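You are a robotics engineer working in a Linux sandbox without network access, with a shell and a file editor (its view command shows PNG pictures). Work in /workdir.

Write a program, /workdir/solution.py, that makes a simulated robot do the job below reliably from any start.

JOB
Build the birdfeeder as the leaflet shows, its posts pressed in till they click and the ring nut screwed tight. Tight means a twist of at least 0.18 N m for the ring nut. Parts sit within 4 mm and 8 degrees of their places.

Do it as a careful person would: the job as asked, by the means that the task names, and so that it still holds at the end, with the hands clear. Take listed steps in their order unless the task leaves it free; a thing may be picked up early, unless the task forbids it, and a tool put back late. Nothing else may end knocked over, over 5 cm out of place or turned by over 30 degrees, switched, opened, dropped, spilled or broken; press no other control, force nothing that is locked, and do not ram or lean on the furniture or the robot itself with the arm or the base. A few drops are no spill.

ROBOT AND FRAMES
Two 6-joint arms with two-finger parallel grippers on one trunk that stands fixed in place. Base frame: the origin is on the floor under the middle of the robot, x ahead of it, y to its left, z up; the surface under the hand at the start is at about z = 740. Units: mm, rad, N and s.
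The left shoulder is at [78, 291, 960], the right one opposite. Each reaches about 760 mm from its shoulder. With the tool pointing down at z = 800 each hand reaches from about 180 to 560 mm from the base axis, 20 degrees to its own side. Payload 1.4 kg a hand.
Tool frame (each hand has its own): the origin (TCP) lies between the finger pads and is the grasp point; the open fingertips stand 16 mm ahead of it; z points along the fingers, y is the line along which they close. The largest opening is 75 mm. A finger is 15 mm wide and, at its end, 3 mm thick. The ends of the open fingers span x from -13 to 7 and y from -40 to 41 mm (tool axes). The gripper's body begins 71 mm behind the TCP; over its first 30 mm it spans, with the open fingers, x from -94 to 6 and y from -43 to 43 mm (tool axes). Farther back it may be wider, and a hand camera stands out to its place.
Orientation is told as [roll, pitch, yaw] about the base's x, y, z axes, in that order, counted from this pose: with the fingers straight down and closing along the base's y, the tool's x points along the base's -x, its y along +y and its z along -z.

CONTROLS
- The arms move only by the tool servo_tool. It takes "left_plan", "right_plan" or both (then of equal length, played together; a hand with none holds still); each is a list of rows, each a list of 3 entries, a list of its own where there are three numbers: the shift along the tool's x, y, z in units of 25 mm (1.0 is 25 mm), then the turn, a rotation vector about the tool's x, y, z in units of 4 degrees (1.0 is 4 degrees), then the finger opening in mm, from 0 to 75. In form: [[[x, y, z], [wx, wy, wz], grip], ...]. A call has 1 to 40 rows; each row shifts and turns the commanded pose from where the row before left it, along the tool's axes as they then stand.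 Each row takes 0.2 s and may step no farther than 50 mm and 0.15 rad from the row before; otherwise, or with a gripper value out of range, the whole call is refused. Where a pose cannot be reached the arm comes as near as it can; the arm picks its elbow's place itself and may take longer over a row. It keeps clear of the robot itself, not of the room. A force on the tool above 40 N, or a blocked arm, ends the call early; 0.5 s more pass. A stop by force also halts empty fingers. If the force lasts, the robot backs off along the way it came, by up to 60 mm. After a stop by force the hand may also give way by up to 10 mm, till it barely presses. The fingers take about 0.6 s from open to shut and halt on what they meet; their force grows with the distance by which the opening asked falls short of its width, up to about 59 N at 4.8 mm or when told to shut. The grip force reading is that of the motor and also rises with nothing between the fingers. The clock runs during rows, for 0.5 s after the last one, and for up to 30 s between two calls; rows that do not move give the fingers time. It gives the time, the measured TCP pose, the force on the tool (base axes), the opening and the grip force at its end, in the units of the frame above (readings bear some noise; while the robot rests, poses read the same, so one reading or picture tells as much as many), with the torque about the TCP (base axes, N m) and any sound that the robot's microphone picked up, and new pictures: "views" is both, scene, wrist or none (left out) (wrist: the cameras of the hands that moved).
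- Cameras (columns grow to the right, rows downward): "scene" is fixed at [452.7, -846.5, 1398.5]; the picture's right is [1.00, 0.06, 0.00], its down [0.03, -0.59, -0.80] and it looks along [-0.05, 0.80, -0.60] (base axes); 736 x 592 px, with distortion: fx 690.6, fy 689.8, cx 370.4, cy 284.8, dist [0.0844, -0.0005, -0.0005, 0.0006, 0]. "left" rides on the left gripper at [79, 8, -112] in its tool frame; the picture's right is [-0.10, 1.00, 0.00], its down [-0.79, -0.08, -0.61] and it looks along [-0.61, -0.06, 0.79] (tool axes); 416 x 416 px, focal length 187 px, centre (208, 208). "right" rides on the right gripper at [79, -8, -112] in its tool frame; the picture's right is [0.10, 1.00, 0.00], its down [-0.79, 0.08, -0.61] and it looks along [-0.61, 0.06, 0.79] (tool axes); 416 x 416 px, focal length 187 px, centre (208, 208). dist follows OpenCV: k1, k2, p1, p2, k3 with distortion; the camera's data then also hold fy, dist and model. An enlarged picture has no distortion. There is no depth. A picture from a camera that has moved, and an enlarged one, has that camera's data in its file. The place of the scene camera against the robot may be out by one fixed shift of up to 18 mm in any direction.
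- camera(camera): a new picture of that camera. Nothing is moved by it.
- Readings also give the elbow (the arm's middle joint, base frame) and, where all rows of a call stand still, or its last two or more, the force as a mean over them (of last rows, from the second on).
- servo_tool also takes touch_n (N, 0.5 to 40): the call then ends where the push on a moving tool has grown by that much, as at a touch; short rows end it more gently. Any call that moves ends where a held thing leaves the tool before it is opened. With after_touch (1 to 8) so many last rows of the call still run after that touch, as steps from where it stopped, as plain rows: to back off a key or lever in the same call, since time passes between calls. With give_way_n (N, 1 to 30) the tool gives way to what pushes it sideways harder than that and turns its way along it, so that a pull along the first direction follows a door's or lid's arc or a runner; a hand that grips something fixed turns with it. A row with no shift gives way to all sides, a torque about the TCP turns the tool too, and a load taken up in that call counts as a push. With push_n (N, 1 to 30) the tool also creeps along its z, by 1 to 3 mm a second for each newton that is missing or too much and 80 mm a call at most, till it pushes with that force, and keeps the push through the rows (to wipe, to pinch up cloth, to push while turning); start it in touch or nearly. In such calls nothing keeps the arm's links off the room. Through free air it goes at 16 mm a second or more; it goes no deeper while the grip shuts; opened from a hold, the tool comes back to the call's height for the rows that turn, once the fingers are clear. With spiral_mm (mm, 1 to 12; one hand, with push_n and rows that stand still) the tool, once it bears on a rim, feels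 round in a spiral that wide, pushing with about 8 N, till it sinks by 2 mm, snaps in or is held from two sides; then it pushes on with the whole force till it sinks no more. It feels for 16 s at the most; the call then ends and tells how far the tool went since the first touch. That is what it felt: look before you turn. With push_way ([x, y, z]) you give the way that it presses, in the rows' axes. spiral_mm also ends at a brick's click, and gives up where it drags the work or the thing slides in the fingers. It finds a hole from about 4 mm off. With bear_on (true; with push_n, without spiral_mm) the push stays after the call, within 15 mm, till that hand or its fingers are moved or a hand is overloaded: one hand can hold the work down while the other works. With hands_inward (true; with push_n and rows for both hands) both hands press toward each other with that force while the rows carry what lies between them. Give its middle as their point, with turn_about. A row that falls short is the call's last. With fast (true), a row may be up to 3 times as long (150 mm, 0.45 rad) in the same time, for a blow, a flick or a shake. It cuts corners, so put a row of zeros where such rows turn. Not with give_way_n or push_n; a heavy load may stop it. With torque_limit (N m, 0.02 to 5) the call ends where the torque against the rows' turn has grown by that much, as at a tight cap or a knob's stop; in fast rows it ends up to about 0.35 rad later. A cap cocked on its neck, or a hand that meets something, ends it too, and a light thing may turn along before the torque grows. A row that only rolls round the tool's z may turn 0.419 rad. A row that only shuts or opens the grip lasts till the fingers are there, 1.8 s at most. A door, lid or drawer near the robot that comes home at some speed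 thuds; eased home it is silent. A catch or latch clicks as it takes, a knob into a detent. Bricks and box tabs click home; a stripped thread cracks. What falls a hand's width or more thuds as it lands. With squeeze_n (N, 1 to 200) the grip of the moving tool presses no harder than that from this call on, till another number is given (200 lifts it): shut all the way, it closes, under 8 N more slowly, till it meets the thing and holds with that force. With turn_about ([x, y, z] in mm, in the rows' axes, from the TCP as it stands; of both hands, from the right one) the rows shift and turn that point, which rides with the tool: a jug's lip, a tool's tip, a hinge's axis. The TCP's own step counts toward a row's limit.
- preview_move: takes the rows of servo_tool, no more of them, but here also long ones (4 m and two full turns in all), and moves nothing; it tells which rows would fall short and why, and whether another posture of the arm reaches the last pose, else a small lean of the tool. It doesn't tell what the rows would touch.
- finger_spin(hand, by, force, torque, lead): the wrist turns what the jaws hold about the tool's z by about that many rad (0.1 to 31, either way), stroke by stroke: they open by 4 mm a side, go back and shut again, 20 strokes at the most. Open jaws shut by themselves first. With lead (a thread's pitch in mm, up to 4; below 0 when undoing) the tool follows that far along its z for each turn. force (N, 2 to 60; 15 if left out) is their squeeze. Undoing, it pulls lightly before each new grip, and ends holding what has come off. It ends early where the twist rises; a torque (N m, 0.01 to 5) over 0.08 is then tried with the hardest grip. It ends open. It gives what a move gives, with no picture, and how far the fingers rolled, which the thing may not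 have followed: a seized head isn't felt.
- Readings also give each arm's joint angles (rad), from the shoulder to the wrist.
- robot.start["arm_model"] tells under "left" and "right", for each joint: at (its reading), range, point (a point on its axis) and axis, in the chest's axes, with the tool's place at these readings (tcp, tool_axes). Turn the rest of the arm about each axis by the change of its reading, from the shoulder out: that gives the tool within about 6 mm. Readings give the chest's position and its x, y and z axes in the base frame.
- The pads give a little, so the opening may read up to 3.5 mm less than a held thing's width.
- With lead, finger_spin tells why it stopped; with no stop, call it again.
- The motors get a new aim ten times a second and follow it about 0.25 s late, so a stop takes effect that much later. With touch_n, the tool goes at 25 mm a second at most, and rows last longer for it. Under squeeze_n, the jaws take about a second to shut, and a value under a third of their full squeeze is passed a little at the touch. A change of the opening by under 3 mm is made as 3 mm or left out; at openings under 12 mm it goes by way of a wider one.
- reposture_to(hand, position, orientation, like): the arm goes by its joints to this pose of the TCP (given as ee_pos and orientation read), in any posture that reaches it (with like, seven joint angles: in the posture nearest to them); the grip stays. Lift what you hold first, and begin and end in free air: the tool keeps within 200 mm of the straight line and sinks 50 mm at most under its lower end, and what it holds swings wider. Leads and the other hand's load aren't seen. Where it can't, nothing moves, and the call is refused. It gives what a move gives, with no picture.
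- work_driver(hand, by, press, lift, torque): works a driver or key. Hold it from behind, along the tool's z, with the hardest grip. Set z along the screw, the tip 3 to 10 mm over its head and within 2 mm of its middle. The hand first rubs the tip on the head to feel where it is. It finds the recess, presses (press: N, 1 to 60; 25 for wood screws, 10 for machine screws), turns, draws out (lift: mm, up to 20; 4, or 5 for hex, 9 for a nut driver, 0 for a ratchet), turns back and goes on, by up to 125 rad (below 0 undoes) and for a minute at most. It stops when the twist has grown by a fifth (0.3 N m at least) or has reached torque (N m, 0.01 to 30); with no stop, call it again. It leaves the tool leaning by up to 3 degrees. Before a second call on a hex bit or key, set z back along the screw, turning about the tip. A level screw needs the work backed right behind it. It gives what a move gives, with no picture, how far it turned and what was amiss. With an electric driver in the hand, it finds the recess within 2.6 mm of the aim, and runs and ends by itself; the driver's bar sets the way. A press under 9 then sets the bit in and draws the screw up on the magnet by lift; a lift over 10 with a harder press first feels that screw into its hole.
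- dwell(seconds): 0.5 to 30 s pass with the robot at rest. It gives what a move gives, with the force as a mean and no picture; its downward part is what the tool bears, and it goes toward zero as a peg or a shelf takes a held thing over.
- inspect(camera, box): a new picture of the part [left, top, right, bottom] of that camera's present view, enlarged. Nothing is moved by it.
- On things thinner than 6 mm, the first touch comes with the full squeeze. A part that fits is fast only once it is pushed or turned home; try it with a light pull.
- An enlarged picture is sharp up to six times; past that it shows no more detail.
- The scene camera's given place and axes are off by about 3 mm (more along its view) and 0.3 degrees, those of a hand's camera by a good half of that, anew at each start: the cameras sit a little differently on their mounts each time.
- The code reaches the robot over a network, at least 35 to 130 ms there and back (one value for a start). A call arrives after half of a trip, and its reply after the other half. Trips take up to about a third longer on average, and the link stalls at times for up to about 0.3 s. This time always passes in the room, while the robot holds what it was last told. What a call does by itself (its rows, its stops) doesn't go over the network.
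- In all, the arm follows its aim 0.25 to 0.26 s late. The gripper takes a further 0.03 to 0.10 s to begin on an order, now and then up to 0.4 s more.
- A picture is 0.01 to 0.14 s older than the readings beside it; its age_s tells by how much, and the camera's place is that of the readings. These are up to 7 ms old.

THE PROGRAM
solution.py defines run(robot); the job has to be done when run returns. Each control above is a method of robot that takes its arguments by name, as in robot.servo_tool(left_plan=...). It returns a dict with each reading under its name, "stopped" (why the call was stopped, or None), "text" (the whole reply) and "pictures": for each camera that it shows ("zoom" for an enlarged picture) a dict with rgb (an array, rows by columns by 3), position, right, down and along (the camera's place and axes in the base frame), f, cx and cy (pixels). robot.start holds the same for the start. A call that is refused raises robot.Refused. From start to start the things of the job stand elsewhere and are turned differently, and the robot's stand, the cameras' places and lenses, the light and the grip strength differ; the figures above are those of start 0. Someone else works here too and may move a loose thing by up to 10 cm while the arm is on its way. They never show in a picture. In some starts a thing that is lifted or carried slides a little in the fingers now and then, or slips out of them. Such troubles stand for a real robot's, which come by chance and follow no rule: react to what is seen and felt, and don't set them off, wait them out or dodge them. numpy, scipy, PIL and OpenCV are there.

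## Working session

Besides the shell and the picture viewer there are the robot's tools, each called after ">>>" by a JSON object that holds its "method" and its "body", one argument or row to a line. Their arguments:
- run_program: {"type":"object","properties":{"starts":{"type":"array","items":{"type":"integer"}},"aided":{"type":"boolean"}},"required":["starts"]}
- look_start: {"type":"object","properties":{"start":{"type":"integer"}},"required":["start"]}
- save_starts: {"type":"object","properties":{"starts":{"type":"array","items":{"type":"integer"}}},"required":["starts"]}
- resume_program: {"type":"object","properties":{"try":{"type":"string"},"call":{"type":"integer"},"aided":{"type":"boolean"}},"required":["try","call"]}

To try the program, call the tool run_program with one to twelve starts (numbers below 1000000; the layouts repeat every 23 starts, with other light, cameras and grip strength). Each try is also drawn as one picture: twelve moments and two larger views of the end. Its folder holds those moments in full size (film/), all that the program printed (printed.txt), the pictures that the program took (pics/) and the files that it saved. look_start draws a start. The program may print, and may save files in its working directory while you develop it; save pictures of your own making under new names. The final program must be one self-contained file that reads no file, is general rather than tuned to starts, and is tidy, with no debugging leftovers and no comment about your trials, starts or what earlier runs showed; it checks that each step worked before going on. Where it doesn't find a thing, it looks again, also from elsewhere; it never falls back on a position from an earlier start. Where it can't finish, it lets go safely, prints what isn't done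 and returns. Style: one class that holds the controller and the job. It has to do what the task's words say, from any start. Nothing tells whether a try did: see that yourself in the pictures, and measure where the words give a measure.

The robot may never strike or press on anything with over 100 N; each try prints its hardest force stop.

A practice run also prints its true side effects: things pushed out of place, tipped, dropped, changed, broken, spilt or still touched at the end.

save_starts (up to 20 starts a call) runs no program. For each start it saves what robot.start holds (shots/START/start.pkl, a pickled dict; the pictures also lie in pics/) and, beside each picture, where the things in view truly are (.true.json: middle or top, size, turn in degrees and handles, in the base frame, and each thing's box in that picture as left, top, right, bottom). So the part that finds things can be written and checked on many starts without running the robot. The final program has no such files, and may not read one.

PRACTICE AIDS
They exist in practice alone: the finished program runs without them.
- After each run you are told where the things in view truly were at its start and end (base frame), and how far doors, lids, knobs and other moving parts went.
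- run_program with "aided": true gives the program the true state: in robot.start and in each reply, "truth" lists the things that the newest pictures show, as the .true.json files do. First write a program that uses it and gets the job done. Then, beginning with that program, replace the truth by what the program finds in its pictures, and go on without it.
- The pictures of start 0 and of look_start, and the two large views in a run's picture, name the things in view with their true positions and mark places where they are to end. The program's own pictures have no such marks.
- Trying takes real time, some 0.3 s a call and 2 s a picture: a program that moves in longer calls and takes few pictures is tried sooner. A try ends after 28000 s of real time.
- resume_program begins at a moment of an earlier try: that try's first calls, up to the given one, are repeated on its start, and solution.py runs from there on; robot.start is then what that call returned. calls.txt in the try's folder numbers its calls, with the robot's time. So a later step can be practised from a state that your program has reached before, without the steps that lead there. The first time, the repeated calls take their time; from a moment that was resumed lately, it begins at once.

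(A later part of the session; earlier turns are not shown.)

```bash
cd /workdir && cat src/e_class.py
```

```text
# ---------------------------------------------------------------- the job

class Builder:
    """Moves the arms, keeps track of the parts and builds the feeder. A step that fails raises RuntimeError."""

    def __init__(self, robot):
        self.robot, self.reading = robot, robot.start
        self.random = np.random.default_rng(0)
        self.things, self.arms = [], []
        for name, side in (('left', 1), ('right', -1)):
            arm = Record(name=name, side=side, plain=arm_model(side), model=arm_model(side), opening=75.0,
                         load=None, parked=False, table=None, sightings=[])
            arm.aim = arm.read = read_pose(robot.start, name)
            arm.mount = arm.first_mount = arm.told_mount = inv(arm.read) @ camera_pose(robot.start['pictures'][name])
            self.arms.append(arm)

    # ------------------------------------------------------------ where things are

    def note(self, reply):
        self.reading = reply
        for arm in self.arms:
            arm.read = read_pose(reply, arm.name)

    def joints(self, arm):
        return joints_for(arm.plain, arm.read)

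    def tool(self, arm):
        return links(arm.model, self.joints(arm))[3]

    def width(self, arm):
        return self.reading[arm.name + '_width']

    def balls(self, arm):
        return arm_balls(arm.model, self.joints(arm), hand_balls(arm.side, self.width(arm)))

    def other(self, arm):
        return self.arms[arm is self.arms[0]]

    def all_of(self, kind):
        return [thing for thing in self.things if thing.kind == kind and not thing.lost]

    @property
    def base(self):
        return self.things[0]

    def missing(self):
        return [kind for kind, count in COUNTS.items() if len(self.all_of(kind)) < count]

    def add(self, kind, where, holder=None):
        """Notes a thing that was found, which may be one that had been lost."""
        lost = [thing for thing in self.things if thing.kind == kind and thing.lost]
        if lost:
            return self.move(lost[0], where)
        thing = Record(kind=kind, pose=where, holder=holder, grip=None, lost=False)
        self.things.insert(0 if kind == 'base' else len(self.things), thing)
        for part, places in RACK_PLACES.items() if kind == 'rack' else ():
            for place in places:
                self.add(part, where @ place, thing)

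    def move(self, thing, where):
        """Notes that a thing, with all that it holds, stands at where."""
        for part in self.things:
            if part.holder is thing:
                part.pose = where @ inv(thing.pose) @ part.pose
        thing.pose, thing.lost = where, False

    def standing(self, *without):
        """The things that stand about, as (shape, pose)."""
        return [(SHAPES[thing.kind], thing.pose) for thing in self.things
                if thing.grip is None and not (thing.holder or thing).lost
                and not any(thing is other for other in without)]

    def whole(self, thing):
        """A thing's shape together with the parts that stand firmly in it, and all of these things."""
        parts = [part for part in self.things if part.holder is thing]
        if any(part.kind == 'roof' for part in parts):
            return CROWN, [thing] + [part for part in parts if part.kind not in ('washer', 'nut')]
        parts = [part for part in parts if part.kind == 'post' or thing.kind == 'rack']
        return joined(SHAPES[thing.kind], *((SHAPES[part.kind], inv(thing.pose) @ part.pose) for part in parts)), [thing] + parts

    def obstacles(self, arm=None, *without):
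        """What the arms must keep clear of; for one arm, the other arm too."""
        shapes = [CHEST] + [shape for kind, shape in UNSEEN.items() if not self.all_of(kind)]
        if arm:
            coarse = np.array([(-20, 0, -10, 40), (-44, 0, -70, 65), (-44, 0, -150, 40), (60, 0, -121, 45)], float)
            balls = arm_balls(self.other(arm).model, self.joints(self.other(arm)), coarse)
            shapes.append(shape_of(*(lathe(x, y, z - r, z + r, r, r) for x, y, z, r in balls)))
        return self.standing(*without) + [(shape, np.eye(4)) for shape in shapes]

    # ------------------------------------------------------------ moving

    def play(self, arm, aims, **options):
        """Sends the hand through commanded poses, a row each. Returns whether it was stopped short."""
        arm.parked = False
        for first in range(0, len(aims), 40):
            poses = np.array([arm.aim, *aims[first:first + 40]])
            rows = [[list(step[:3, 3] / 25), list(turn_of(step) / radians(4)), float(arm.opening)]
                    for step in inv(poses[:-1]) @ poses[1:]]
            try:
                self.note(self.robot.servo_tool(**{arm.name + '_plan': rows}, **options))
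            except self.robot.Refused as refusal:
                raise RuntimeError(str(refusal)) from None
            arm.aim = poses[-1]
            if self.reading['stopped'] or 'out of reach' in self.reading['text']:
                arm.aim = arm.read
                return True
        return False

    def glide(self, arm, aim, pace=20.0, rests=0, **options):
        """Moves the commanded pose straight to aim, by at most pace mm a row."""
        start = arm.aim
        step = gap(start, aim)
        count = int(max(norm(step[:3]) / pace, norm(step[3:]) / 0.1)) + 1
        aims = [nudged(start, step * k / count, start[:3, 3]) for k in range(1, count + 1)]
        return self.play(arm, aims + [aim] * rests, **options)

    def aim_for(self, arm, tool):
        return links(arm.plain, joints_for(arm.model, tool))[3]

    def reach(self, arm, tool, pace=20.0, **options):
        """Moves the hand straight to a true pose."""
        return self.glide(arm, self.aim_for(arm, tool), pace, **options)

    def creep(self, arm, step, rows=3):
        """Moves the commanded joints slowly by a step."""
        start = joints_for(arm.plain, arm.aim)
        return self.play(arm, links(arm.plain, np.linspace(start, start + step, rows + 1)[1:])[3])

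    def lack(self, arm, tool):
        return joints_for(arm.model, tool) - self.joints(arm)

    def step(self, arm, tool, rise=0.0, gain=1.0):
        """Moves briskly to a true pose, making up for the arm's lag. The joints stick least if the
        hand is on its way down already, or else rises first."""
        aim = links(arm.plain, joints_for(arm.plain, arm.aim) + gain * self.lack(arm, tool))[3]
        change = gap(arm.aim, shift(z=rise) @ aim)
        if norm(change[:3]) > 35 or norm(change[3:]) > 0.1:
            self.glide(arm, shift(z=max(rise, 8)) @ aim, 12)
        if self.play(arm, [shift(z=height) @ aim for height in ((rise, rise, rise / 2, 0) if rise else (0,))]):
            raise RuntimeError('the %s hand met something' % arm.name)

    def travel(self, arm, tool):
        """Takes the hand and its load to a true pose, round whatever is in the way."""
        balls = hand_balls(arm.side, max(self.width(arm), arm.opening))
        if arm.load:
            balls = np.vstack([balls, placed_balls(inv(arm.load.grip), balls_of(SHAPES[arm.load.kind]))])
        corners = route(arm.model, self.joints(arm), joints_for(arm.model, tool), balls,
                        self.obstacles(arm), self.random)
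        if corners is None:
            raise RuntimeError('there is no free way for the %s hand' % arm.name)
        aims = links(arm.plain, np.vstack([np.linspace(a, b, 200) for a, b in zip(corners, corners[1:])]))[3]
        steps = inv(aims[:-1]) @ aims[1:]
        effort = np.maximum(norm(steps[:, :3, 3], axis=1) / 36, norm(turn_of(steps), axis=1) / 0.125)
        effort = np.r_[0, np.cumsum(effort)]
        to_corner = np.abs(effort[:, None] - np.r_[effort[::200], effort[-1]]).min(1)
        rows = np.r_[0, np.cumsum(np.diff(effort) / np.minimum(0.25 + 0.75 * to_corner[1:], 1))]
        picks = np.searchsorted(rows, np.linspace(0, rows[-1], int(rows[-1]) + 2)[1:]).clip(0, len(aims) - 1)
        slack = gap(arm.aim, aims[0])
        if norm(slack[:3]) > 8 or norm(slack[3:]) > 0.02:
            self.glide(arm, aims[0])
        if self.play(arm, aims[np.r_[picks, -1]]):
            raise RuntimeError('the %s arm was stopped on its way' % arm.name)

    def set_fingers(self, arm, opening, squeeze=200):
        arm.opening = opening
        self.play(arm, [arm.aim], squeeze_n=squeeze)

    def park(self, arm):
        if not arm.parked:
            self.travel(arm, shift(250, 440 * arm.side, 1030) @ pointing(0.4 * arm.side, 0.25))
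            arm.parked = True

    # ------------------------------------------------------------ looking

    def look(self, arm, points=None):
        """A picture from the hand's camera, enlarged round the points if any are given."""
        if points is None:
            picture = self.robot.camera(camera=arm.name)['pictures'][arm.name]
        else:
            spots = pixels(self.lens(arm), points).clip(0, PICTURE)
            half = np.clip(np.ptp(spots, axis=0).max() / 2 + 4, PICTURE / 12, PICTURE / 2)
            middle = ((spots.min(0) + spots.max(0)) / 2).clip(half, PICTURE - half)
            box = np.r_[middle - half, middle + half].clip(0, PICTURE)
            picture = self.robot.inspect(camera=arm.name, box=[float(side) for side in box])['pictures']['zoom']
        arm.read = camera_pose(picture) @ inv(arm.told_mount)
        return view_of(picture, self.tool(arm) @ arm.mount, np.vstack([
            placed_balls(self.tool(arm), hand_balls(arm.side, self.width(arm))), self.balls(self.other(arm))]))

    def lens(self, arm):
        whole = self.robot.start['pictures'][arm.name]
        return Record(camera=self.tool(arm) @ arm.mount, f=whole['f'], centre=(whole['cx'], whole['cy']))

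    def look_at(self, arm, kind, poses, margin):
        """An enlarged picture of a thing that has one of these poses, give or take the margin."""
        corners = np.vstack(hulls(FULL_RACK if kind == 'rack' else SHAPES[kind]))
        if kind == 'base':
            corners = corners[corners[:, 2] <= RIM]
        corners = carry(np.array(poses), corners).reshape(-1, 3)
        return self.look(arm, np.vstack([corners + (margin * i, margin * j, 0) for i, j in CORNERS]))

    def gazes(self, arm, point, distances, tilts=range(-10, 40, 15), asides=(0,)):
        """Free poses from which the hand's camera has the point above the fingertips, the nearest first."""
        azimuth = np.arctan2(point[1] - 300 * arm.side, point[0] - 60)
        heading, tilt, far, aside = np.array(list(product(radians(range(-80, 81, 20)), radians(tilts),
                                                          distances, asides))).T
        seen = arm.mount[:3, 3] + far[:, None] * unit(np.outer(aside, (0, 1, 0)) + (-0.24, 0, 0.97))
        tools = shift(*point) @ pointing(azimuth + heading, tilt) @ shift(*-seen.T)
        eyes = (tools @ arm.mount)[:, :3, 3]
        screens = [(shape, where) for shape, where in self.standing() if shape.high[2] > 100 > len(shape.blocks) * 20]
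        good = (merit(arm.model, tools, 75, self.obstacles(arm), 25) > 20) & (tools[:, 2, 3] > TABLE + 100)
        for shape, where in screens:
            good &= ~hidden(shape, carry(inv(where), point), carry(inv(where), eyes), 6)
        tools = tools[good]
        return tools[np.argsort(norm((joints_for(arm.model, tools) - self.joints(arm)) * LEVERS, axis=1))]

    def patches(self, view, table, kind):
        """Guesses at things of this kind in the view, apart from the things that are known."""
        masks, free = colours(view, table)
        known = np.zeros(free.shape, np.uint8)
        for shape, where in self.standing():
            for corners in hulls(shape):
                spots = pixels(view, carry(where, corners)).clip(-2000, 2000)
                cv2.fillConvexPoly(known, cv2.convexHull(np.int32(spots)), 1)
        known = cv2.dilate(known, np.ones((int(view.f / 45) | 1,) * 2, np.uint8)) > 0
        return guesses(view, masks[kind] & ~known, free & ~known, SOLIDS[kind], attitudes(kind))

    def identify(self, arm, kind, guesses):
        """Looks closely at the guesses for a patch. Returns the fit if such a thing truly is there."""
        view = self.look_at(arm, kind, [guess.pose for guess in guesses], 12)
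        patches = self.patches(view, arm.table, kind)
        if not patches:
            return None
        starts = [option.pose for option in patches[0]]
        if kind == 'base':
            starts = starts[0] @ yaws(360, 90)
        shape = FULL_RACK if kind == 'rack' else SHAPES[kind]
        depth, tilt = {'nut': (3, 10), 'base': (10, 3), 'rack': (10, 3)}.get(kind, (4, 1.5))
        best = max((fit([shadowless(view) if kind == 'nut' else view], shape, start, (12, 12, depth, tilt, tilt, 8),
                        self.standing(), 14, reaches=FAR) for start in starts), key=lambda r: r.count * r.quality ** 2)
        best.score = patches[0][0].score
        middle = carry(best.pose, SHAPES[kind].middle)
        apart = clearance(np.r_[middle, 0][None, None], self.standing())[0] > 1
        if kind == 'nut':
            likely = best.score > 0.6 and best.quality > 0.45
        else:
            likely = best.score > 0.3 and best.quality > 0.65
        return best if likely and apart and within_reach(middle) and best.count > len(shape.edges) / 4 else None

    def scan(self, arm, kinds):
        """Adds the things of these kinds that the hand's camera can make out from where it is."""
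        view = self.look(arm)
        arm.table = table_tint(view)
        for kind in kinds:
            for options in self.patches(view, arm.table, kind)[:COUNTS[kind] + 1]:
                middle = carry(options[0].pose, SHAPES[kind].middle)
                near = norm((middle - view.camera[:3, 3])[:2]) < 1.7 * (view.camera[2, 3] - TABLE)
                if kind in self.missing() and options[0].score > 0.25 and within_reach(middle) and near:
                    found = self.identify(arm, kind, options)
                    if found:
                        self.add(kind, found.pose)
        return view

    def search(self, kinds, near=(400, 0)):
        """Looks over the table, beginning near a place, till no thing of these kinds is missing."""
        spots = [np.array([x, y, TABLE]) for x in (240, 400, 560, 700) for y in range(-525, 526, 150)]
        for variety in (1, 30):
            unseen = list(spots)
            while unseen and set(kinds) & set(self.missing()):
                unseen.sort(key=lambda spot: norm(spot[:2] - near))
                spot = unseen.pop(0)
                arm = self.arms[int(spot[1] < 0)]
                self.park(self.other(arm))
                tools = self.gazes(arm, spot, (270, 320, 380, 450))[:variety]
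                if len(tools):
                    arm.opening = 75.0
                    self.travel(arm, self.random.choice(tools))
                    view = self.scan(arm, [kind for kind in self.missing() if kind in kinds])
                    unseen = [spot for spot in unseen if norm(spot - view.camera[:3, 3]) > 400 or not in_sight(
                        view, spot + [(70 * i, 70 * j, 40) for i, j in CORNERS], self.standing()).all()]
        return not set(kinds) & set(self.missing())

    # ------------------------------------------------------------ calibrating

    def calibrate_mount(self, arm):
        """Finds the camera's true place on the hand from its view of the fingers."""
        tool = self.tool(arm)
        view = self.look(arm, carry(tool, [(7, -48, 16), (7, 48, 16), (7, 0, -30)]))
        view.camera, view.balls = arm.mount, view.balls[:0]
        found = fit([view], fingers_shape(self.width(arm)), np.eye(4), (3, 3, 3, 0.15, 0.15, 0.15),
                    search=14, anchor=np.zeros(3), reaches=FAR)
        if found.quality > 0.75:
            arm.mount = arm.first_mount = inv(found.pose) @ arm.mount
        return found.quality > 0.75

    def calibrate(self, arm, landmark, count):
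        """Finds how the arm truly stands against its readings, from views of a thing on the table."""
        self.park(self.other(arm))
        shape = SHAPES[landmark.kind]
        sightings, tried = [], [self.joints(arm)]
        while len(sightings) < count and len(tried) < 3 * count:
            middle = carry(landmark.pose, (*shape.middle[:2], 20))
            tools = self.gazes(arm, middle, (250, 300, 360), range(-10, 60, 15))
            if not len(tools):
                break
            joints = joints_for(arm.model, tools)
            novelty = norm((joints[:, None] - tried) * (1, 1, 1, 1, 1, 0.5), axis=2).min(1)
            choice = (novelty - np.linspace(0, 0.3, len(tools))).argmax() if len(tried) > 1 else 0
            self.travel(arm, tools[choice])
            tried.append(joints[choice])
            view = self.look_at(arm, landmark.kind, [landmark.pose], 15)
            found = fit([view], shape, landmark.pose, (20, 20, 20, 4, 4, 4), self.standing(landmark), 40, reaches=FAR)
            if found.quality < 0.5:
                self.refind(landmark, arm)
            if found.quality < 0.7 or found.count < len(shape.edges) / 3:
                continue
            spread = 0.5 if landmark is self.base else 1.2
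            sightings.append((self.joints(arm), inv(view.camera) @ found.pose, len(arm.sightings), spread))
            model, mount, misses = calibration(arm.side, arm.first_mount, arm.sightings + sightings)
            if misses[len(arm.sightings):].max() > 4.5 * spread:
                sightings = []
                self.move(landmark, level(found.pose))
            else:
                arm.model, arm.mount = model, mount
                self.move(landmark, level(self.tool(arm) @ mount @ sightings[-1][1]))
        arm.sightings += sightings
        return len(sightings) == count

    def refind(self, thing, arm):
        """Looks for a thing that isn't where it was."""
        thing.lost = True
        self.scan(arm, [thing.kind])
        if not self.search([thing.kind], thing.pose[:2, 3]):
            raise RuntimeError('the %s cannot be found' % thing.kind)

    def survey(self):
        for arm in self.arms:
            self.park(arm)
            for heading in (0.8, -0.3, 1.2):
                if self.calibrate_mount(arm):
                    break
                self.travel(arm, shift(250, 440 * arm.side, 1030) @ pointing(heading * arm.side, 0.1))
        if not self.search(['base', 'rack']):
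            raise RuntimeError('the base and the rack cannot be found')
        for arm in self.arms[::-1]:
            if not self.calibrate(arm, self.base, 7):
                raise RuntimeError('the base cannot be seen well')
            if arm.side < 0:
                self.calibrate(arm, self.all_of('rack')[0], 3)
        self.search(['frame', 'roof'], (450, 400))
        for thing in sorted(self.all_of('frame') + self.all_of('roof'), key=lambda thing: thing.kind)[:1]:
            self.calibrate(self.arms[int(thing.pose[1, 3] < 0)], thing, 3)
        self.search(COUNTS, (300, 500))
```

```bash
cd /workdir && cat src/f_job.py; cat dev/x_job.py dev/tail.py dev/st.py dev/feas.py
```

```text
    # ------------------------------------------------------------ measuring parts

    def measure(self, arm, thing):
        """Finds anew, from close by, where a standing thing is. Returns whether it is still about there."""
        anchor = carry(inv((thing.holder or thing).pose) @ thing.pose, SHAPES[thing.kind].middle)
        thing = thing.holder or thing
        shape, parts = self.whole(thing)
        view = self.look_at(arm, thing.kind, [thing.pose], 10)
        tilt = {'nut': 10, 'rack': 1}.get(thing.kind, 2)
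        found = locate([shadowless(view) if thing.kind == 'nut' else view], shape, thing.pose,
                       (8, 8, 3, tilt, tilt, 6), self.standing(*parts), anchor, 12)
        if found.quality > 0.55 and found.count > 25:
            self.move(thing, found.pose)
        return found.quality > 0.55 and found.count > 25

    def fit_feeder(self, view, spread, anchor, slide):
        """Fits the base, with the posts that are fast in it, to a view; slide is how many mm to search."""
        shape, parts = self.whole(self.base)
        loads = [(SHAPES[arm.load.kind], self.load_pose(arm)) for arm in self.arms if arm.load]
        return locate([view], shape, self.base.pose, spread, self.standing(*parts) + loads, anchor, slide)

    def base_seen(self, arm, point):
        """Where this arm's camera has the base, with most care for a point in the base's frame."""
        points = np.array([(125 * i, 125 * j, 10) for i, j in CORNERS] + [point + (0, 0, 20)])
        found = self.fit_feeder(self.look(arm, carry(self.base.pose, points)), (10, 10, 4, 1, 1, 3), point, 18)
        if found.quality < 0.6 or found.count < 50:
            raise RuntimeError('the base was not where it had been')
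        return found.pose

    def load_pose(self, arm):
        return self.tool(arm) @ inv(arm.load.grip)

    def close_up(self, arm, plan):
        """A picture of the load and of the guide below it."""
        points = np.vstack([carry(self.load_pose(plan.arm), np.vstack(hulls(SHAPES[plan.thing.kind]))),
                            carry(self.base.pose, plan.mouth - (0, 0, 20))])
        if plan.thing.kind == 'roof':
            points = np.vstack([points, carry(self.base.pose, [(90 * i, 90 * j, 0) for i, j in CORNERS])])
        return self.look(arm, np.vstack([points + 12 * np.array(corner) for corner in product(SIGNS, repeat=3)]))

    def fit_grip(self, arm, views):
        """Finds how the load lies in the fingers. Returns whether it could."""
        thing, back = arm.load, inv(self.tool(arm))
        views = [Record(**{**vars(view), 'camera': back @ view.camera, 'balls': placed_balls(back, view.balls)})
                 for view in views]
        screens = [(other, back @ where) for other, where in self.standing()]
        shape, spread, anchor = SHAPES[thing.kind], (2.5, 1.5, 2.5, 1.5, 4, 1.5), thing.grip[:3, 3]
        found = locate(views, shape, inv(thing.grip), spread, screens, anchor, 5, 0.7, (0, 2))
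        for axis, swing in product((1, 0), radians([10, -10, 20, -20, 30, -30, 42, -42])):
            if found.quality < 0.65:
                other = locate(views, shape, about(axis, swing) @ inv(thing.grip), spread, screens, anchor, 10, 0, (0, 2))
                found = max(found, other, key=lambda result: result.count * result.quality)
        if found.quality > 0.5 and found.count > 30:
            thing.grip = inv(found.pose)
        return found.quality > 0.5 and found.count > 30

    def measure_load(self, plan):
        """Finds how the load stands to its place, from both hands' cameras. Returns whether it could."""
        arm, spread = plan.arm, (2, 2, 1.5, 0.15, 0.15, 0.5)
        own = self.close_up(arm, plan)
        if plan.thing.kind != 'roof':
            found = self.fit_feeder(own, spread, plan.mouth, 4)
            if found.quality > 0.5:
                self.move(self.base, found.pose)
            if plan.eye is None:
                return found.quality > 0.5
        side = self.close_up(self.other(arm), plan)
        side.camera = self.base.pose @ plan.eye
        found = self.fit_feeder(side, spread, plan.mouth, 4)
        if found.quality > 0.5:
            plan.eye = inv(found.pose) @ side.camera
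        side.camera = self.base.pose @ plan.eye
        if plan.thing.kind != 'roof':
            return self.fit_grip(arm, [own, side])
        held = self.fit_grip(arm, [own])
        found = locate([side], SHAPES['roof'], self.load_pose(arm), (6, 6, 4, 1, 1, 1), (), np.zeros(3), 12)
        if held and found.quality > 0.6:
            self.move(self.base, self.load_pose(arm) @ inv(found.pose) @ self.base.pose)
        return held and found.quality > 0.6

    def lookouts(self, plan, height):
        """Poses of the other hand from which it sees the load from the side at this height, the best first."""
        arm, eye, kind = plan.arm, self.other(plan.arm), KINDS[plan.thing.kind]
        shape, where = SHAPES[plan.thing.kind], self.base.pose @ shift(z=height) @ plan.place
        tools = np.array([self.goal(plan, height) for height in (height, plan.release, kind.clear + 25)])
        if merit(arm.model, tools[:1], plan.width, self.obstacles())[0] == -np.inf:
            return []
        balls = arm_balls(arm.model, joints_for(arm.model, tools), hand_balls(arm.side, plan.width))
        own = unit(where[:3, 3] - (tools[0] @ arm.mount)[:3, 3])
        gazes = self.gazes(eye, where[:3, 3], (260, 310, 370, 440), range(-10, 80, 12), (-0.6, 0, 0.6))
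        values, lens, others = np.zeros(len(gazes)), self.lens(eye), np.vstack(balls)
        for k, tool in enumerate(gazes):
            mine = arm_balls(eye.model, joints_for(eye.model, tool), hand_balls(eye.side, 75))
            room = (cdist(mine[:, :3], others[:, :3]) - mine[:, 3:] - others[:, 3]).min()
            view = Record(**{**vars(lens), 'camera': tool @ eye.mount}, balls=balls[0], rgb=np.zeros((PICTURE, PICTURE)))
            ray = where[:3, 3] - view.camera[:3, 3]
            angle = norm(np.cross(unit(ray), own))
            if room > 25 and unit(ray)[2] < -0.3 and angle > 0.4:
                seen = len(samples(view, shape, where, self.standing())[0])
                values[k] = min(room / 25 - 1, 1) * (seen > 20) * seen * angle * np.sqrt(np.hypot(*ray[:2])) / norm(ray)
        return gazes[np.argsort(-values)[:np.count_nonzero(values)]]

    def watch(self, plan, gazes):
        """Brings the other hand to the first of the poses from which it can make out the base."""
        eye = self.other(plan.arm)
        for tool in gazes[:12:4]:
            try:
                self.travel(eye, tool)
                plan.eye = inv(self.base_seen(eye, plan.mouth)) @ self.lens(eye).camera
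                return
            except RuntimeError:
                continue
        raise RuntimeError('the %s cannot be watched' % plan.thing.kind)

    # ------------------------------------------------------------ taking and placing

    def plan(self, things, places, kind=None, bonus=0):
        """The best way to take one of the things and to bring it to one of the places in the base's frame."""
        best = Record(value=-np.inf)
        for thing, arm in product(things, self.arms):
            obstacles, ways = self.obstacles(None, thing), ways_to_take(thing.kind, thing.pose)
            taking = pick_merits(arm.model, ways, thing.kind, thing.pose, obstacles)
            good = np.flatnonzero(taking > -np.inf)
            if len(good):
                placing, release = place_merits(arm.model, ways.grips[good], ways.widths[good],
                                                self.base.pose @ places, obstacles, kind)
                value = taking[good, None] + placing + bonus
                i, j = np.unravel_index(value.argmax(), value.shape)
                if value[i, j] > best.value:
                    best = Record(value=value[i, j], thing=thing, arm=arm, pick=ways.picks[good[i]], place=places[j],
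                                  grip=ways.grips[good[i]], width=ways.widths[good[i]], release=release[i, j])
        return best

    def free_spots(self, thing):
        """Places on the table, in the base's frame, where the thing could lie as it lies now."""
        shape = SHAPES[thing.kind]
        radius = norm(shape.high - shape.low) / 2 + 25
        spots = np.array([(x, y, TABLE + 10) for x in range(260, 561, 50) for y in range(-520, 521, 65)])
        room = np.min([distance(other, carry(inv(where), spots)) for other, where in self.standing(thing)], 0)
        spots = spots[room > radius]
        spots = spots[np.argsort(norm(np.abs(spots[:, :2]) - (380, 250), axis=1))[:16]]
        rest = shift(*-carry(thing.pose, shape.middle)[:2]) @ thing.pose
        return (inv(self.base.pose) @ shift(*spots[:, :2].T)[:, None] @ yaws(360, 30) @ rest).reshape(-1, 4, 4)

    def plan_relay(self, thing, places):
        """The best way to lay the thing elsewhere, so that it can be brought to one of the places from there."""
        obstacles = self.obstacles(None, thing)
        spots, ways = self.free_spots(thing), ways_to_take(thing.kind, thing.pose)
        onward = np.full(len(spots), -np.inf)
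        for arm in self.arms:
            placing = place_merits(arm.model, ways.grips, ways.widths, self.base.pose @ places, obstacles,
                                   thing.kind)[0].max(1) - ways.costs
            good = np.argsort(-placing)[:min(np.isfinite(placing).sum(), 40)]
            taking = place_merits(arm.model, ways.picks[good], ways.widths[good] + 5, self.base.pose @ spots, obstacles)[0]
            onward = np.maximum(onward, (taking + placing[good, None]).max(0, initial=-np.inf))
        good = np.argsort(-onward)[:min(np.isfinite(onward).sum(), 40)]
        return self.plan([thing], spots[good], bonus=onward[good]) if len(good) else Record(value=-np.inf)

    def take(self, plan):
        arm, thing = plan.arm, plan.thing
        self.park(self.other(arm))
        arm.opening = min(plan.width + 12, 75)
        self.travel(arm, shift(z=HOVER) @ thing.pose @ plan.pick)
        if not self.measure(arm, thing):
            self.refind(thing.holder or thing, arm)
            raise RuntimeError('the %s was not where it had been' % thing.kind)
        tool = thing.pose @ plan.pick
        self.reach(arm, shift(z=18) @ tool, 12)
        self.step(arm, shift(z=8) @ tool)
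        self.step(arm, tool)
        self.set_fingers(arm, 0, 12 if thing.kind == 'cup' else 200)
        self.play(arm, [arm.aim] * 2)
        held = self.tool(arm)
        thing.grip = plan.grip @ shift(*(inv(tool) @ held)[:3, 3] * (1, 0, 1))
        arm.load, thing.holder = thing, None
        self.glide(arm, shift(z=18) @ arm.aim, 6)
        self.reach(arm, shift(z=HOVER) @ held)
        if not (4 if thing.kind == 'nut' else max(plan.width - 4.5, 1)) < self.width(arm) < plan.width + 3:
            raise RuntimeError('the %s was not gripped well' % thing.kind)

    def goal(self, plan, height):
        """The tool's pose with the load so high above its place."""
        return self.base.pose @ shift(z=height) @ plan.place @ plan.thing.grip

    def offset(self, plan):
        """Where the load's foot is, from its place, in the base's axes."""
        return (inv(self.base.pose) @ self.load_pose(plan.arm) - plan.place)[:3, 3]

    def line_up(self, plan):
        arm, kind = plan.arm, KINDS[plan.thing.kind]
        plan.mouth = carry(plan.place, (0, 0, SHAPES[plan.thing.kind].low[2] + kind.mouth))
        for height in (kind.mouth + 5, kind.clear + 50, kind.clear + 110):
            gazes = self.lookouts(plan, height)
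            if len(gazes):
                break
        self.travel(arm, self.goal(plan, max(height, kind.clear + 20)))
        if plan.thing.kind != 'roof':
            self.move(self.base, self.base_seen(arm, plan.mouth))
        self.watch(plan, gazes)
        if not self.measure_load(plan):
            raise RuntimeError('the %s cannot be seen in the hand' % plan.thing.kind)
        if height > kind.clear + 20:
            plan.eye = None
        self.step(arm, self.goal(plan, kind.mouth + 9))
        self.measure_load(plan)

    def enter(self, plan):
        """Brings the load into the mouth of its guide."""
        arm, mouth, inside = plan.arm, KINDS[plan.thing.kind].mouth, KINDS[plan.thing.kind].inside
        self.step(arm, self.goal(plan, mouth + 2.5))
        for attempt in range(24):
            self.measure_load(plan)
            if norm(self.offset(plan)[:2]) < 0.8 + 0.1 * attempt:
                self.glide(arm, shift(z=inside - 2.5 - self.offset(plan)[2]) @ arm.aim, 5, touch_n=8)
                if self.offset(plan)[2] < inside:
                    return
                self.reach(arm, self.goal(plan, mouth + 12))
                self.reach(arm, self.goal(plan, mouth + 3), 5)
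            else:
                self.step(arm, self.goal(plan, mouth + 2.5), 12, 0.8)
        raise RuntimeError('the %s does not go in' % plan.thing.kind)

    def lower(self, plan):
        """Slides the load down its guide, to where it is let go."""
        arm = plan.arm
        for _ in range(4):
            self.reach(arm, self.goal(plan, plan.release - 3), 6, touch_n=12)
            if self.offset(plan)[2] < plan.release + 2:
                return
        raise RuntimeError('the %s is stuck' % plan.thing.kind)

    def press(self, plan):
        """Presses the load down till it clicks, and keeps the soft wrist from swerving."""
        arm, start = plan.arm, plan.arm.aim
        for _ in range(9):
            step = winding(arm.model, self.joints(arm), self.load_pose(arm)[:3, 3], (0, 0, -4))
            step += self.lack(arm, self.goal(plan, self.offset(plan)[2])) * (0, 0, 0, 0.7, 0.7, 0.7)
            if self.creep(arm, step) or self.reading.get('heard'):
                break
        clicked = bool(self.reading.get('heard'))
        self.glide(arm, start, 5)
        return clicked

    def let_go(self, plan):
        arm, thing = plan.arm, plan.thing
        self.set_fingers(arm, plan.width + 7)
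        self.play(arm, [arm.aim] * 2)
        self.reach(arm, self.goal(plan, KINDS[thing.kind].clear + 20), 12)
        arm.load, thing.grip, thing.holder, thing.pose = None, None, self.base, self.base.pose @ plan.place
KINDS_TO_DO=['cone','post','pane','cup','perch','frame','roof','washer']
def far_first(b,kind):
    taken=[t.pose[:3,3] for t in b.all_of(kind) if t.holder is b.base]
    free=[s for s in seats(kind) if all(norm((b.base.pose@s)[:2,3]-t[:2])>10 for t in taken)]
    return sorted(free,key=lambda s:-(b.base.pose@s)[0,3])
def run(robot):
    b,resumed=begin(robot)
    try:
        if resumed: Builder.refind=lambda *a: 1/0
        if not resumed: b.survey(); checkpoint('survey')
        for kind in KINDS_TO_DO:
            while far_first(b,kind):
                p=b.p=b.plan([t for t in b.all_of(kind) if t.holder is not b.base],far_first(b,kind)[:1])
                b.take(p); b.line_up(p); checkpoint('lined '+kind); b.enter(p); b.lower(p)
                if kind=='post': b.press(p)
                b.let_go(p); keep(b.look_at(b.other(p.arm),kind,[p.thing.pose],15),kind,SHAPES[kind],Record(pose=p.thing.pose,quality=1,count=99),b.standing(p.thing),'placed'); checkpoint('placed '+kind)
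    except Exception: log(traceback.format_exc()); print('EXC'); checkpoint('exc')

# ================= dev =================
import pickle, time, os, traceback, sys
np.set_printoptions(precision=2,suppress=True,linewidth=170)
T0=time.time()
DEV=Record(b=None,proxy=None,views=[],moves=[])
def log(*a):
    with open('log.txt','a') as f: print('[%d %.0fs %.0fw]'%(DEV.proxy.n,DEV.b.reading['t'],time.time()-T0) if DEV.b else '',*a,file=f)
def draw(v,items,scale=1,obstacles=()):
    im=cv2.resize(v.rgb[...,::-1],None,fx=scale,fy=scale,interpolation=cv2.INTER_CUBIC)
    for sh,T in items:
        P,uv,n=samples(v,sh,T,obstacles)
        if not len(P): continue
        d,w=nearest_edges(v,uv,n,2)
        for p,dd,ww in zip((uv+0.5)*scale-0.5,d,w):
            cv2.circle(im,tuple(np.round(p*16).astype(int).tolist()),14,(255,255,0) if abs(dd)<1.2 and ww>0.2 else (255,0,255),-1,cv2.LINE_AA,4)
    return im
def ty(T):
    z=T[:3,2]; y=T[:3,1]; yaw=np.arctan2(-y[0],y[1]); return '%d/%d/%d'%(np.degrees(yaw),np.degrees(np.arctan2(z[0]*cos(yaw)+z[1]*sin(yaw),-z[2])),np.degrees(np.arcsin(y[2])))
def g6(a,b): 
    g=gap(a,b); return np.r_[g[:3],np.degrees(g[3:])]
def p6(T): return np.r_[T[:3,3],np.degrees(turn_of(T))].round(1)
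class Proxy:
    def __init__(s,robot,n=0): s._r=robot; s.n=n; s.start=robot.start; s.Refused=robot.Refused; s.truth=robot.start.get('truth')
    def __getattr__(s,name):
        f=getattr(s._r,name)
        def call(**k):
            s.n+=1; r=f(**k)
            if r.get('truth'): s.truth=r['truth']
            if name not in('inspect','camera'):
                extra=[l for l in r['text'].split('\n') if l.split(':')[0].strip() not in r and l.strip()]
                snd={k2:v for k2,v in r.items() if (not k2.startswith(('left','right','chest','t','pictures')) or 'reach' in k2 or 'slip' in k2 or 'slid' in k2) and v}
                snd={k2:v for k2,v in snd.items() if not k2.startswith(('stopped in','hardest','stops so'))}
                if snd or extra: log('   reply',str(snd)[:260],extra)
                DEV.moves.append(dict(n=s.n,name=name,k=k,aims=[a.aim for a in DEV.b.arms],r={a:b for a,b in r.items() if a not in('pictures','text','truth')}))
            return r
        return call
_fit=fit; _locate=locate
def locate(views,shape,start,spread,obstacles=(),*a,**k):
    r=_locate(views,shape,start,spread,obstacles,*a,**k); kind=([n for n,s in SHAPES.items() if np.allclose(s.low,shape.low)]+['crown'])[0]; who=sys._getframe(1).f_code.co_name
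    if who not in('<genexpr>','<listcomp>'):
        log('  fit',who,kind,'q%.2f'%r.quality,r.count,g6(start,r.pose)); [keep(v,kind,shape,r,obstacles,who,i) for i,v in enumerate(views)]
    return r
def keep(v,kind,shape,r,obstacles,who,i=0):
    os.makedirs('v',exist_ok=True); name='v/%04d_%s_%s_%d'%(DEV.proxy.n,who,kind,i)
    while os.path.exists(name+'.jpg'): name+='b'
    cv2.imwrite(name+'.jpg',draw(v,[(shape,r.pose)],1,obstacles))
    pickle.dump(dict(png=cv2.imencode('.png',v.rgb)[1],f=v.f,centre=v.centre,camera=v.camera,balls=v.balls,pose=r.pose,quality=r.quality,count=r.count,kind=kind,things=[(t.kind,t.pose) for t in DEV.b.things if t.grip is None],obstacles=[([n for n,s in SHAPES.items() if s is o][0],w) for o,w in obstacles]),open(name+'.pkl','wb'))
def checkpoint(tag=''):
    b=DEV.b; os.makedirs('state',exist_ok=True); log('CHECKPOINT',tag)
    pickle.dump(({k:v for k,v in b.__dict__.items() if k not in('robot','reading')},{k:v for k,v in b.reading.items() if k!='pictures'},DEV.proxy.start),open('state/%d.pkl'%DEV.proxy.n,'wb'))
    pickle.dump(DEV.moves,open('moves.pkl','wb'))
    print(DEV.proxy.n,b.reading['t'],*b.reading['left_ee_pos'],*b.reading['right_ee_pos'],file=open('state/index.txt','a'))
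def begin(robot):
    DEV.proxy=Proxy(robot)
    if robot.start['t']>0.01:
        def far(l):
            v=[float(x) for x in l.split()[1:]]; return abs(v[0]-robot.start['t'])+norm(np.r_[robot.start['left_ee_pos'],robot.start['right_ee_pos']]-v[1:])
        import glob
        _,folder,n=min(((far(l),f.split('/')[3],l.split()[0]) for f in sorted(glob.glob('/workdir/runs/*/state/index.txt'))[::-1] for l in open(f)),key=lambda x:x[0])
        state,reading,start=pickle.load(open('/workdir/runs/%s/state/%s.pkl'%(folder,n),'rb'))
        b=Builder.__new__(Builder); b.__dict__.update(state); b.robot=DEV.proxy; b.reading={**reading,**{k:v for k,v in robot.start.items() if k in reading}}; DEV.proxy.start=start; DEV.proxy.n=int(n); DEV.b=b
        log('resumed',folder,n,reading['t'],[g6(pose(reading[a.name+'_ee_pos']),pose(b.reading[a.name+'_ee_pos']))[:3] for a in b.arms])
        return b,True
    DEV.b=Builder(DEV.proxy); return DEV.b,False
def wrap(name,after=None):
    f=getattr(Builder,name)
    def g(self,*a,**k):
        log(name,*[getattr(x,'name',None) or getattr(x,'kind',None) or (x if isinstance(x,(str,int,float)) or (isinstance(x,list) and len(x) and isinstance(x[0],str)) else p6(x) if getattr(x,'shape',0)==(4,4) else '') for x in a])
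        try: r=f(self,*a,**k)
        except RuntimeError as e: log(name,'RAISED',e); raise
        if after: after(self,r,*a)
        return r
    setattr(Builder,name,g)
_identify=Builder.identify
def identify(self,arm,kind,rough):
    got=[]; global fit; f=fit
    def spy(*a,**k): r=_fit(*a,**k); got.append((r,a[0][0])); return r
    fit=spy
    try: r=_identify(self,arm,kind,rough)
    finally: fit=f
    if got:
        x,v=max(got,key=lambda g:g[0].count*g[0].quality**2); keep(v,kind,FULL_RACK if kind=='rack' else SHAPES[kind],x,self.standing(),'id')
        log('  identify',kind,'OK' if r else 'no','s%.2f/%.2f q%.2f'%(rough[0].score,getattr(x,'score',-1),x.quality),x.count,p6(x.pose))
    else: log('  identify',kind,'nothing',p6(rough[0].pose))
    return r
Builder.identify=identify
for name in ('scan','search','calibrate','refind'): wrap(name)
NO_REFIND=True

def after_plan(b,r,*a): log('  plan',r.arm.name,'v%.1f'%r.value,r.thing.pose[:2,3],ty(r.thing.pose@r.pick),'->',r.place[:2,3],ty(b.base.pose@r.place@r.grip),'rel',r.release,'grip',r.grip[:3,3])
wrap('plan',after_plan)
wrap('take',lambda b,r,p:log('  held',b.width(p.arm),g6(inv(p.grip),inv(p.thing.grip))))
wrap('line_up',lambda b,r,p:log('  offset',b.offset(p)))

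def st(b,p,tag):
    arm=p.arm
    log(tag,b.offset(p),'rot',g6(b.goal(p,0),b.tool(arm))[3:],'F',b.reading[arm.name+'_contact_force'],'lag',(arm.aim-arm.read)[:3,3],'w',b.width(arm))
def spy(name):
    f=getattr(Builder,name)
    def g(self,arm,*a,**k):
        r=f(self,arm,*a,**k); p=getattr(self,'p',None)
        if p and p.arm is arm and arm.load is p.thing and norm(self.offset(p)[:2])<30: st(self,p,'    '+name+'<'+sys._getframe(1).f_code.co_name)
        return r
    setattr(Builder,name,g)
for name in ('creep','glide','step'): spy(name)
for name in ('enter','lower','press','let_go'): wrap(name,lambda b,r,p:log('  ->',r))
wrap('watch',lambda b,r,p,g:log('  eye',(b.base.pose@p.eye)[:3,3]-(b.base.pose@p.place)[:3,3],ty(b.tool(b.other(p.arm)))))
wrap('measure_load',lambda b,r,p:st(b,p,'  seen %s'%r))
exec(open('/workdir/dev/off.py').read())
exec(compile(''.join(open(f).read() for f in sorted(glob.glob('/workdir/src/[e-z]_*.py'))),'class','exec'))
def load(run,n):
    state,reading,start=pickle.load(open('/workdir/runs/%s/state/%s.pkl'%(run,n),'rb'))
    b=Builder.__new__(Builder); b.__dict__.update(state); b.reading=reading; b.robot=Record(start=start); return b
exec(open('/workdir/dev/st.py').read())
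def make(k):
    b=Builder.__new__(Builder); b.things=[]; b.random=np.random.default_rng(0)
    b.arms=[Record(name=n,side=s,model=arm_model(s),plain=arm_model(s),load=None) for n,s in SIDE.items()]
    for kind,T in sorted(truth(k),key=lambda x:x[0]!='base'):
        if kind not in('post','pane'): b.add(kind,T)
    return b
```

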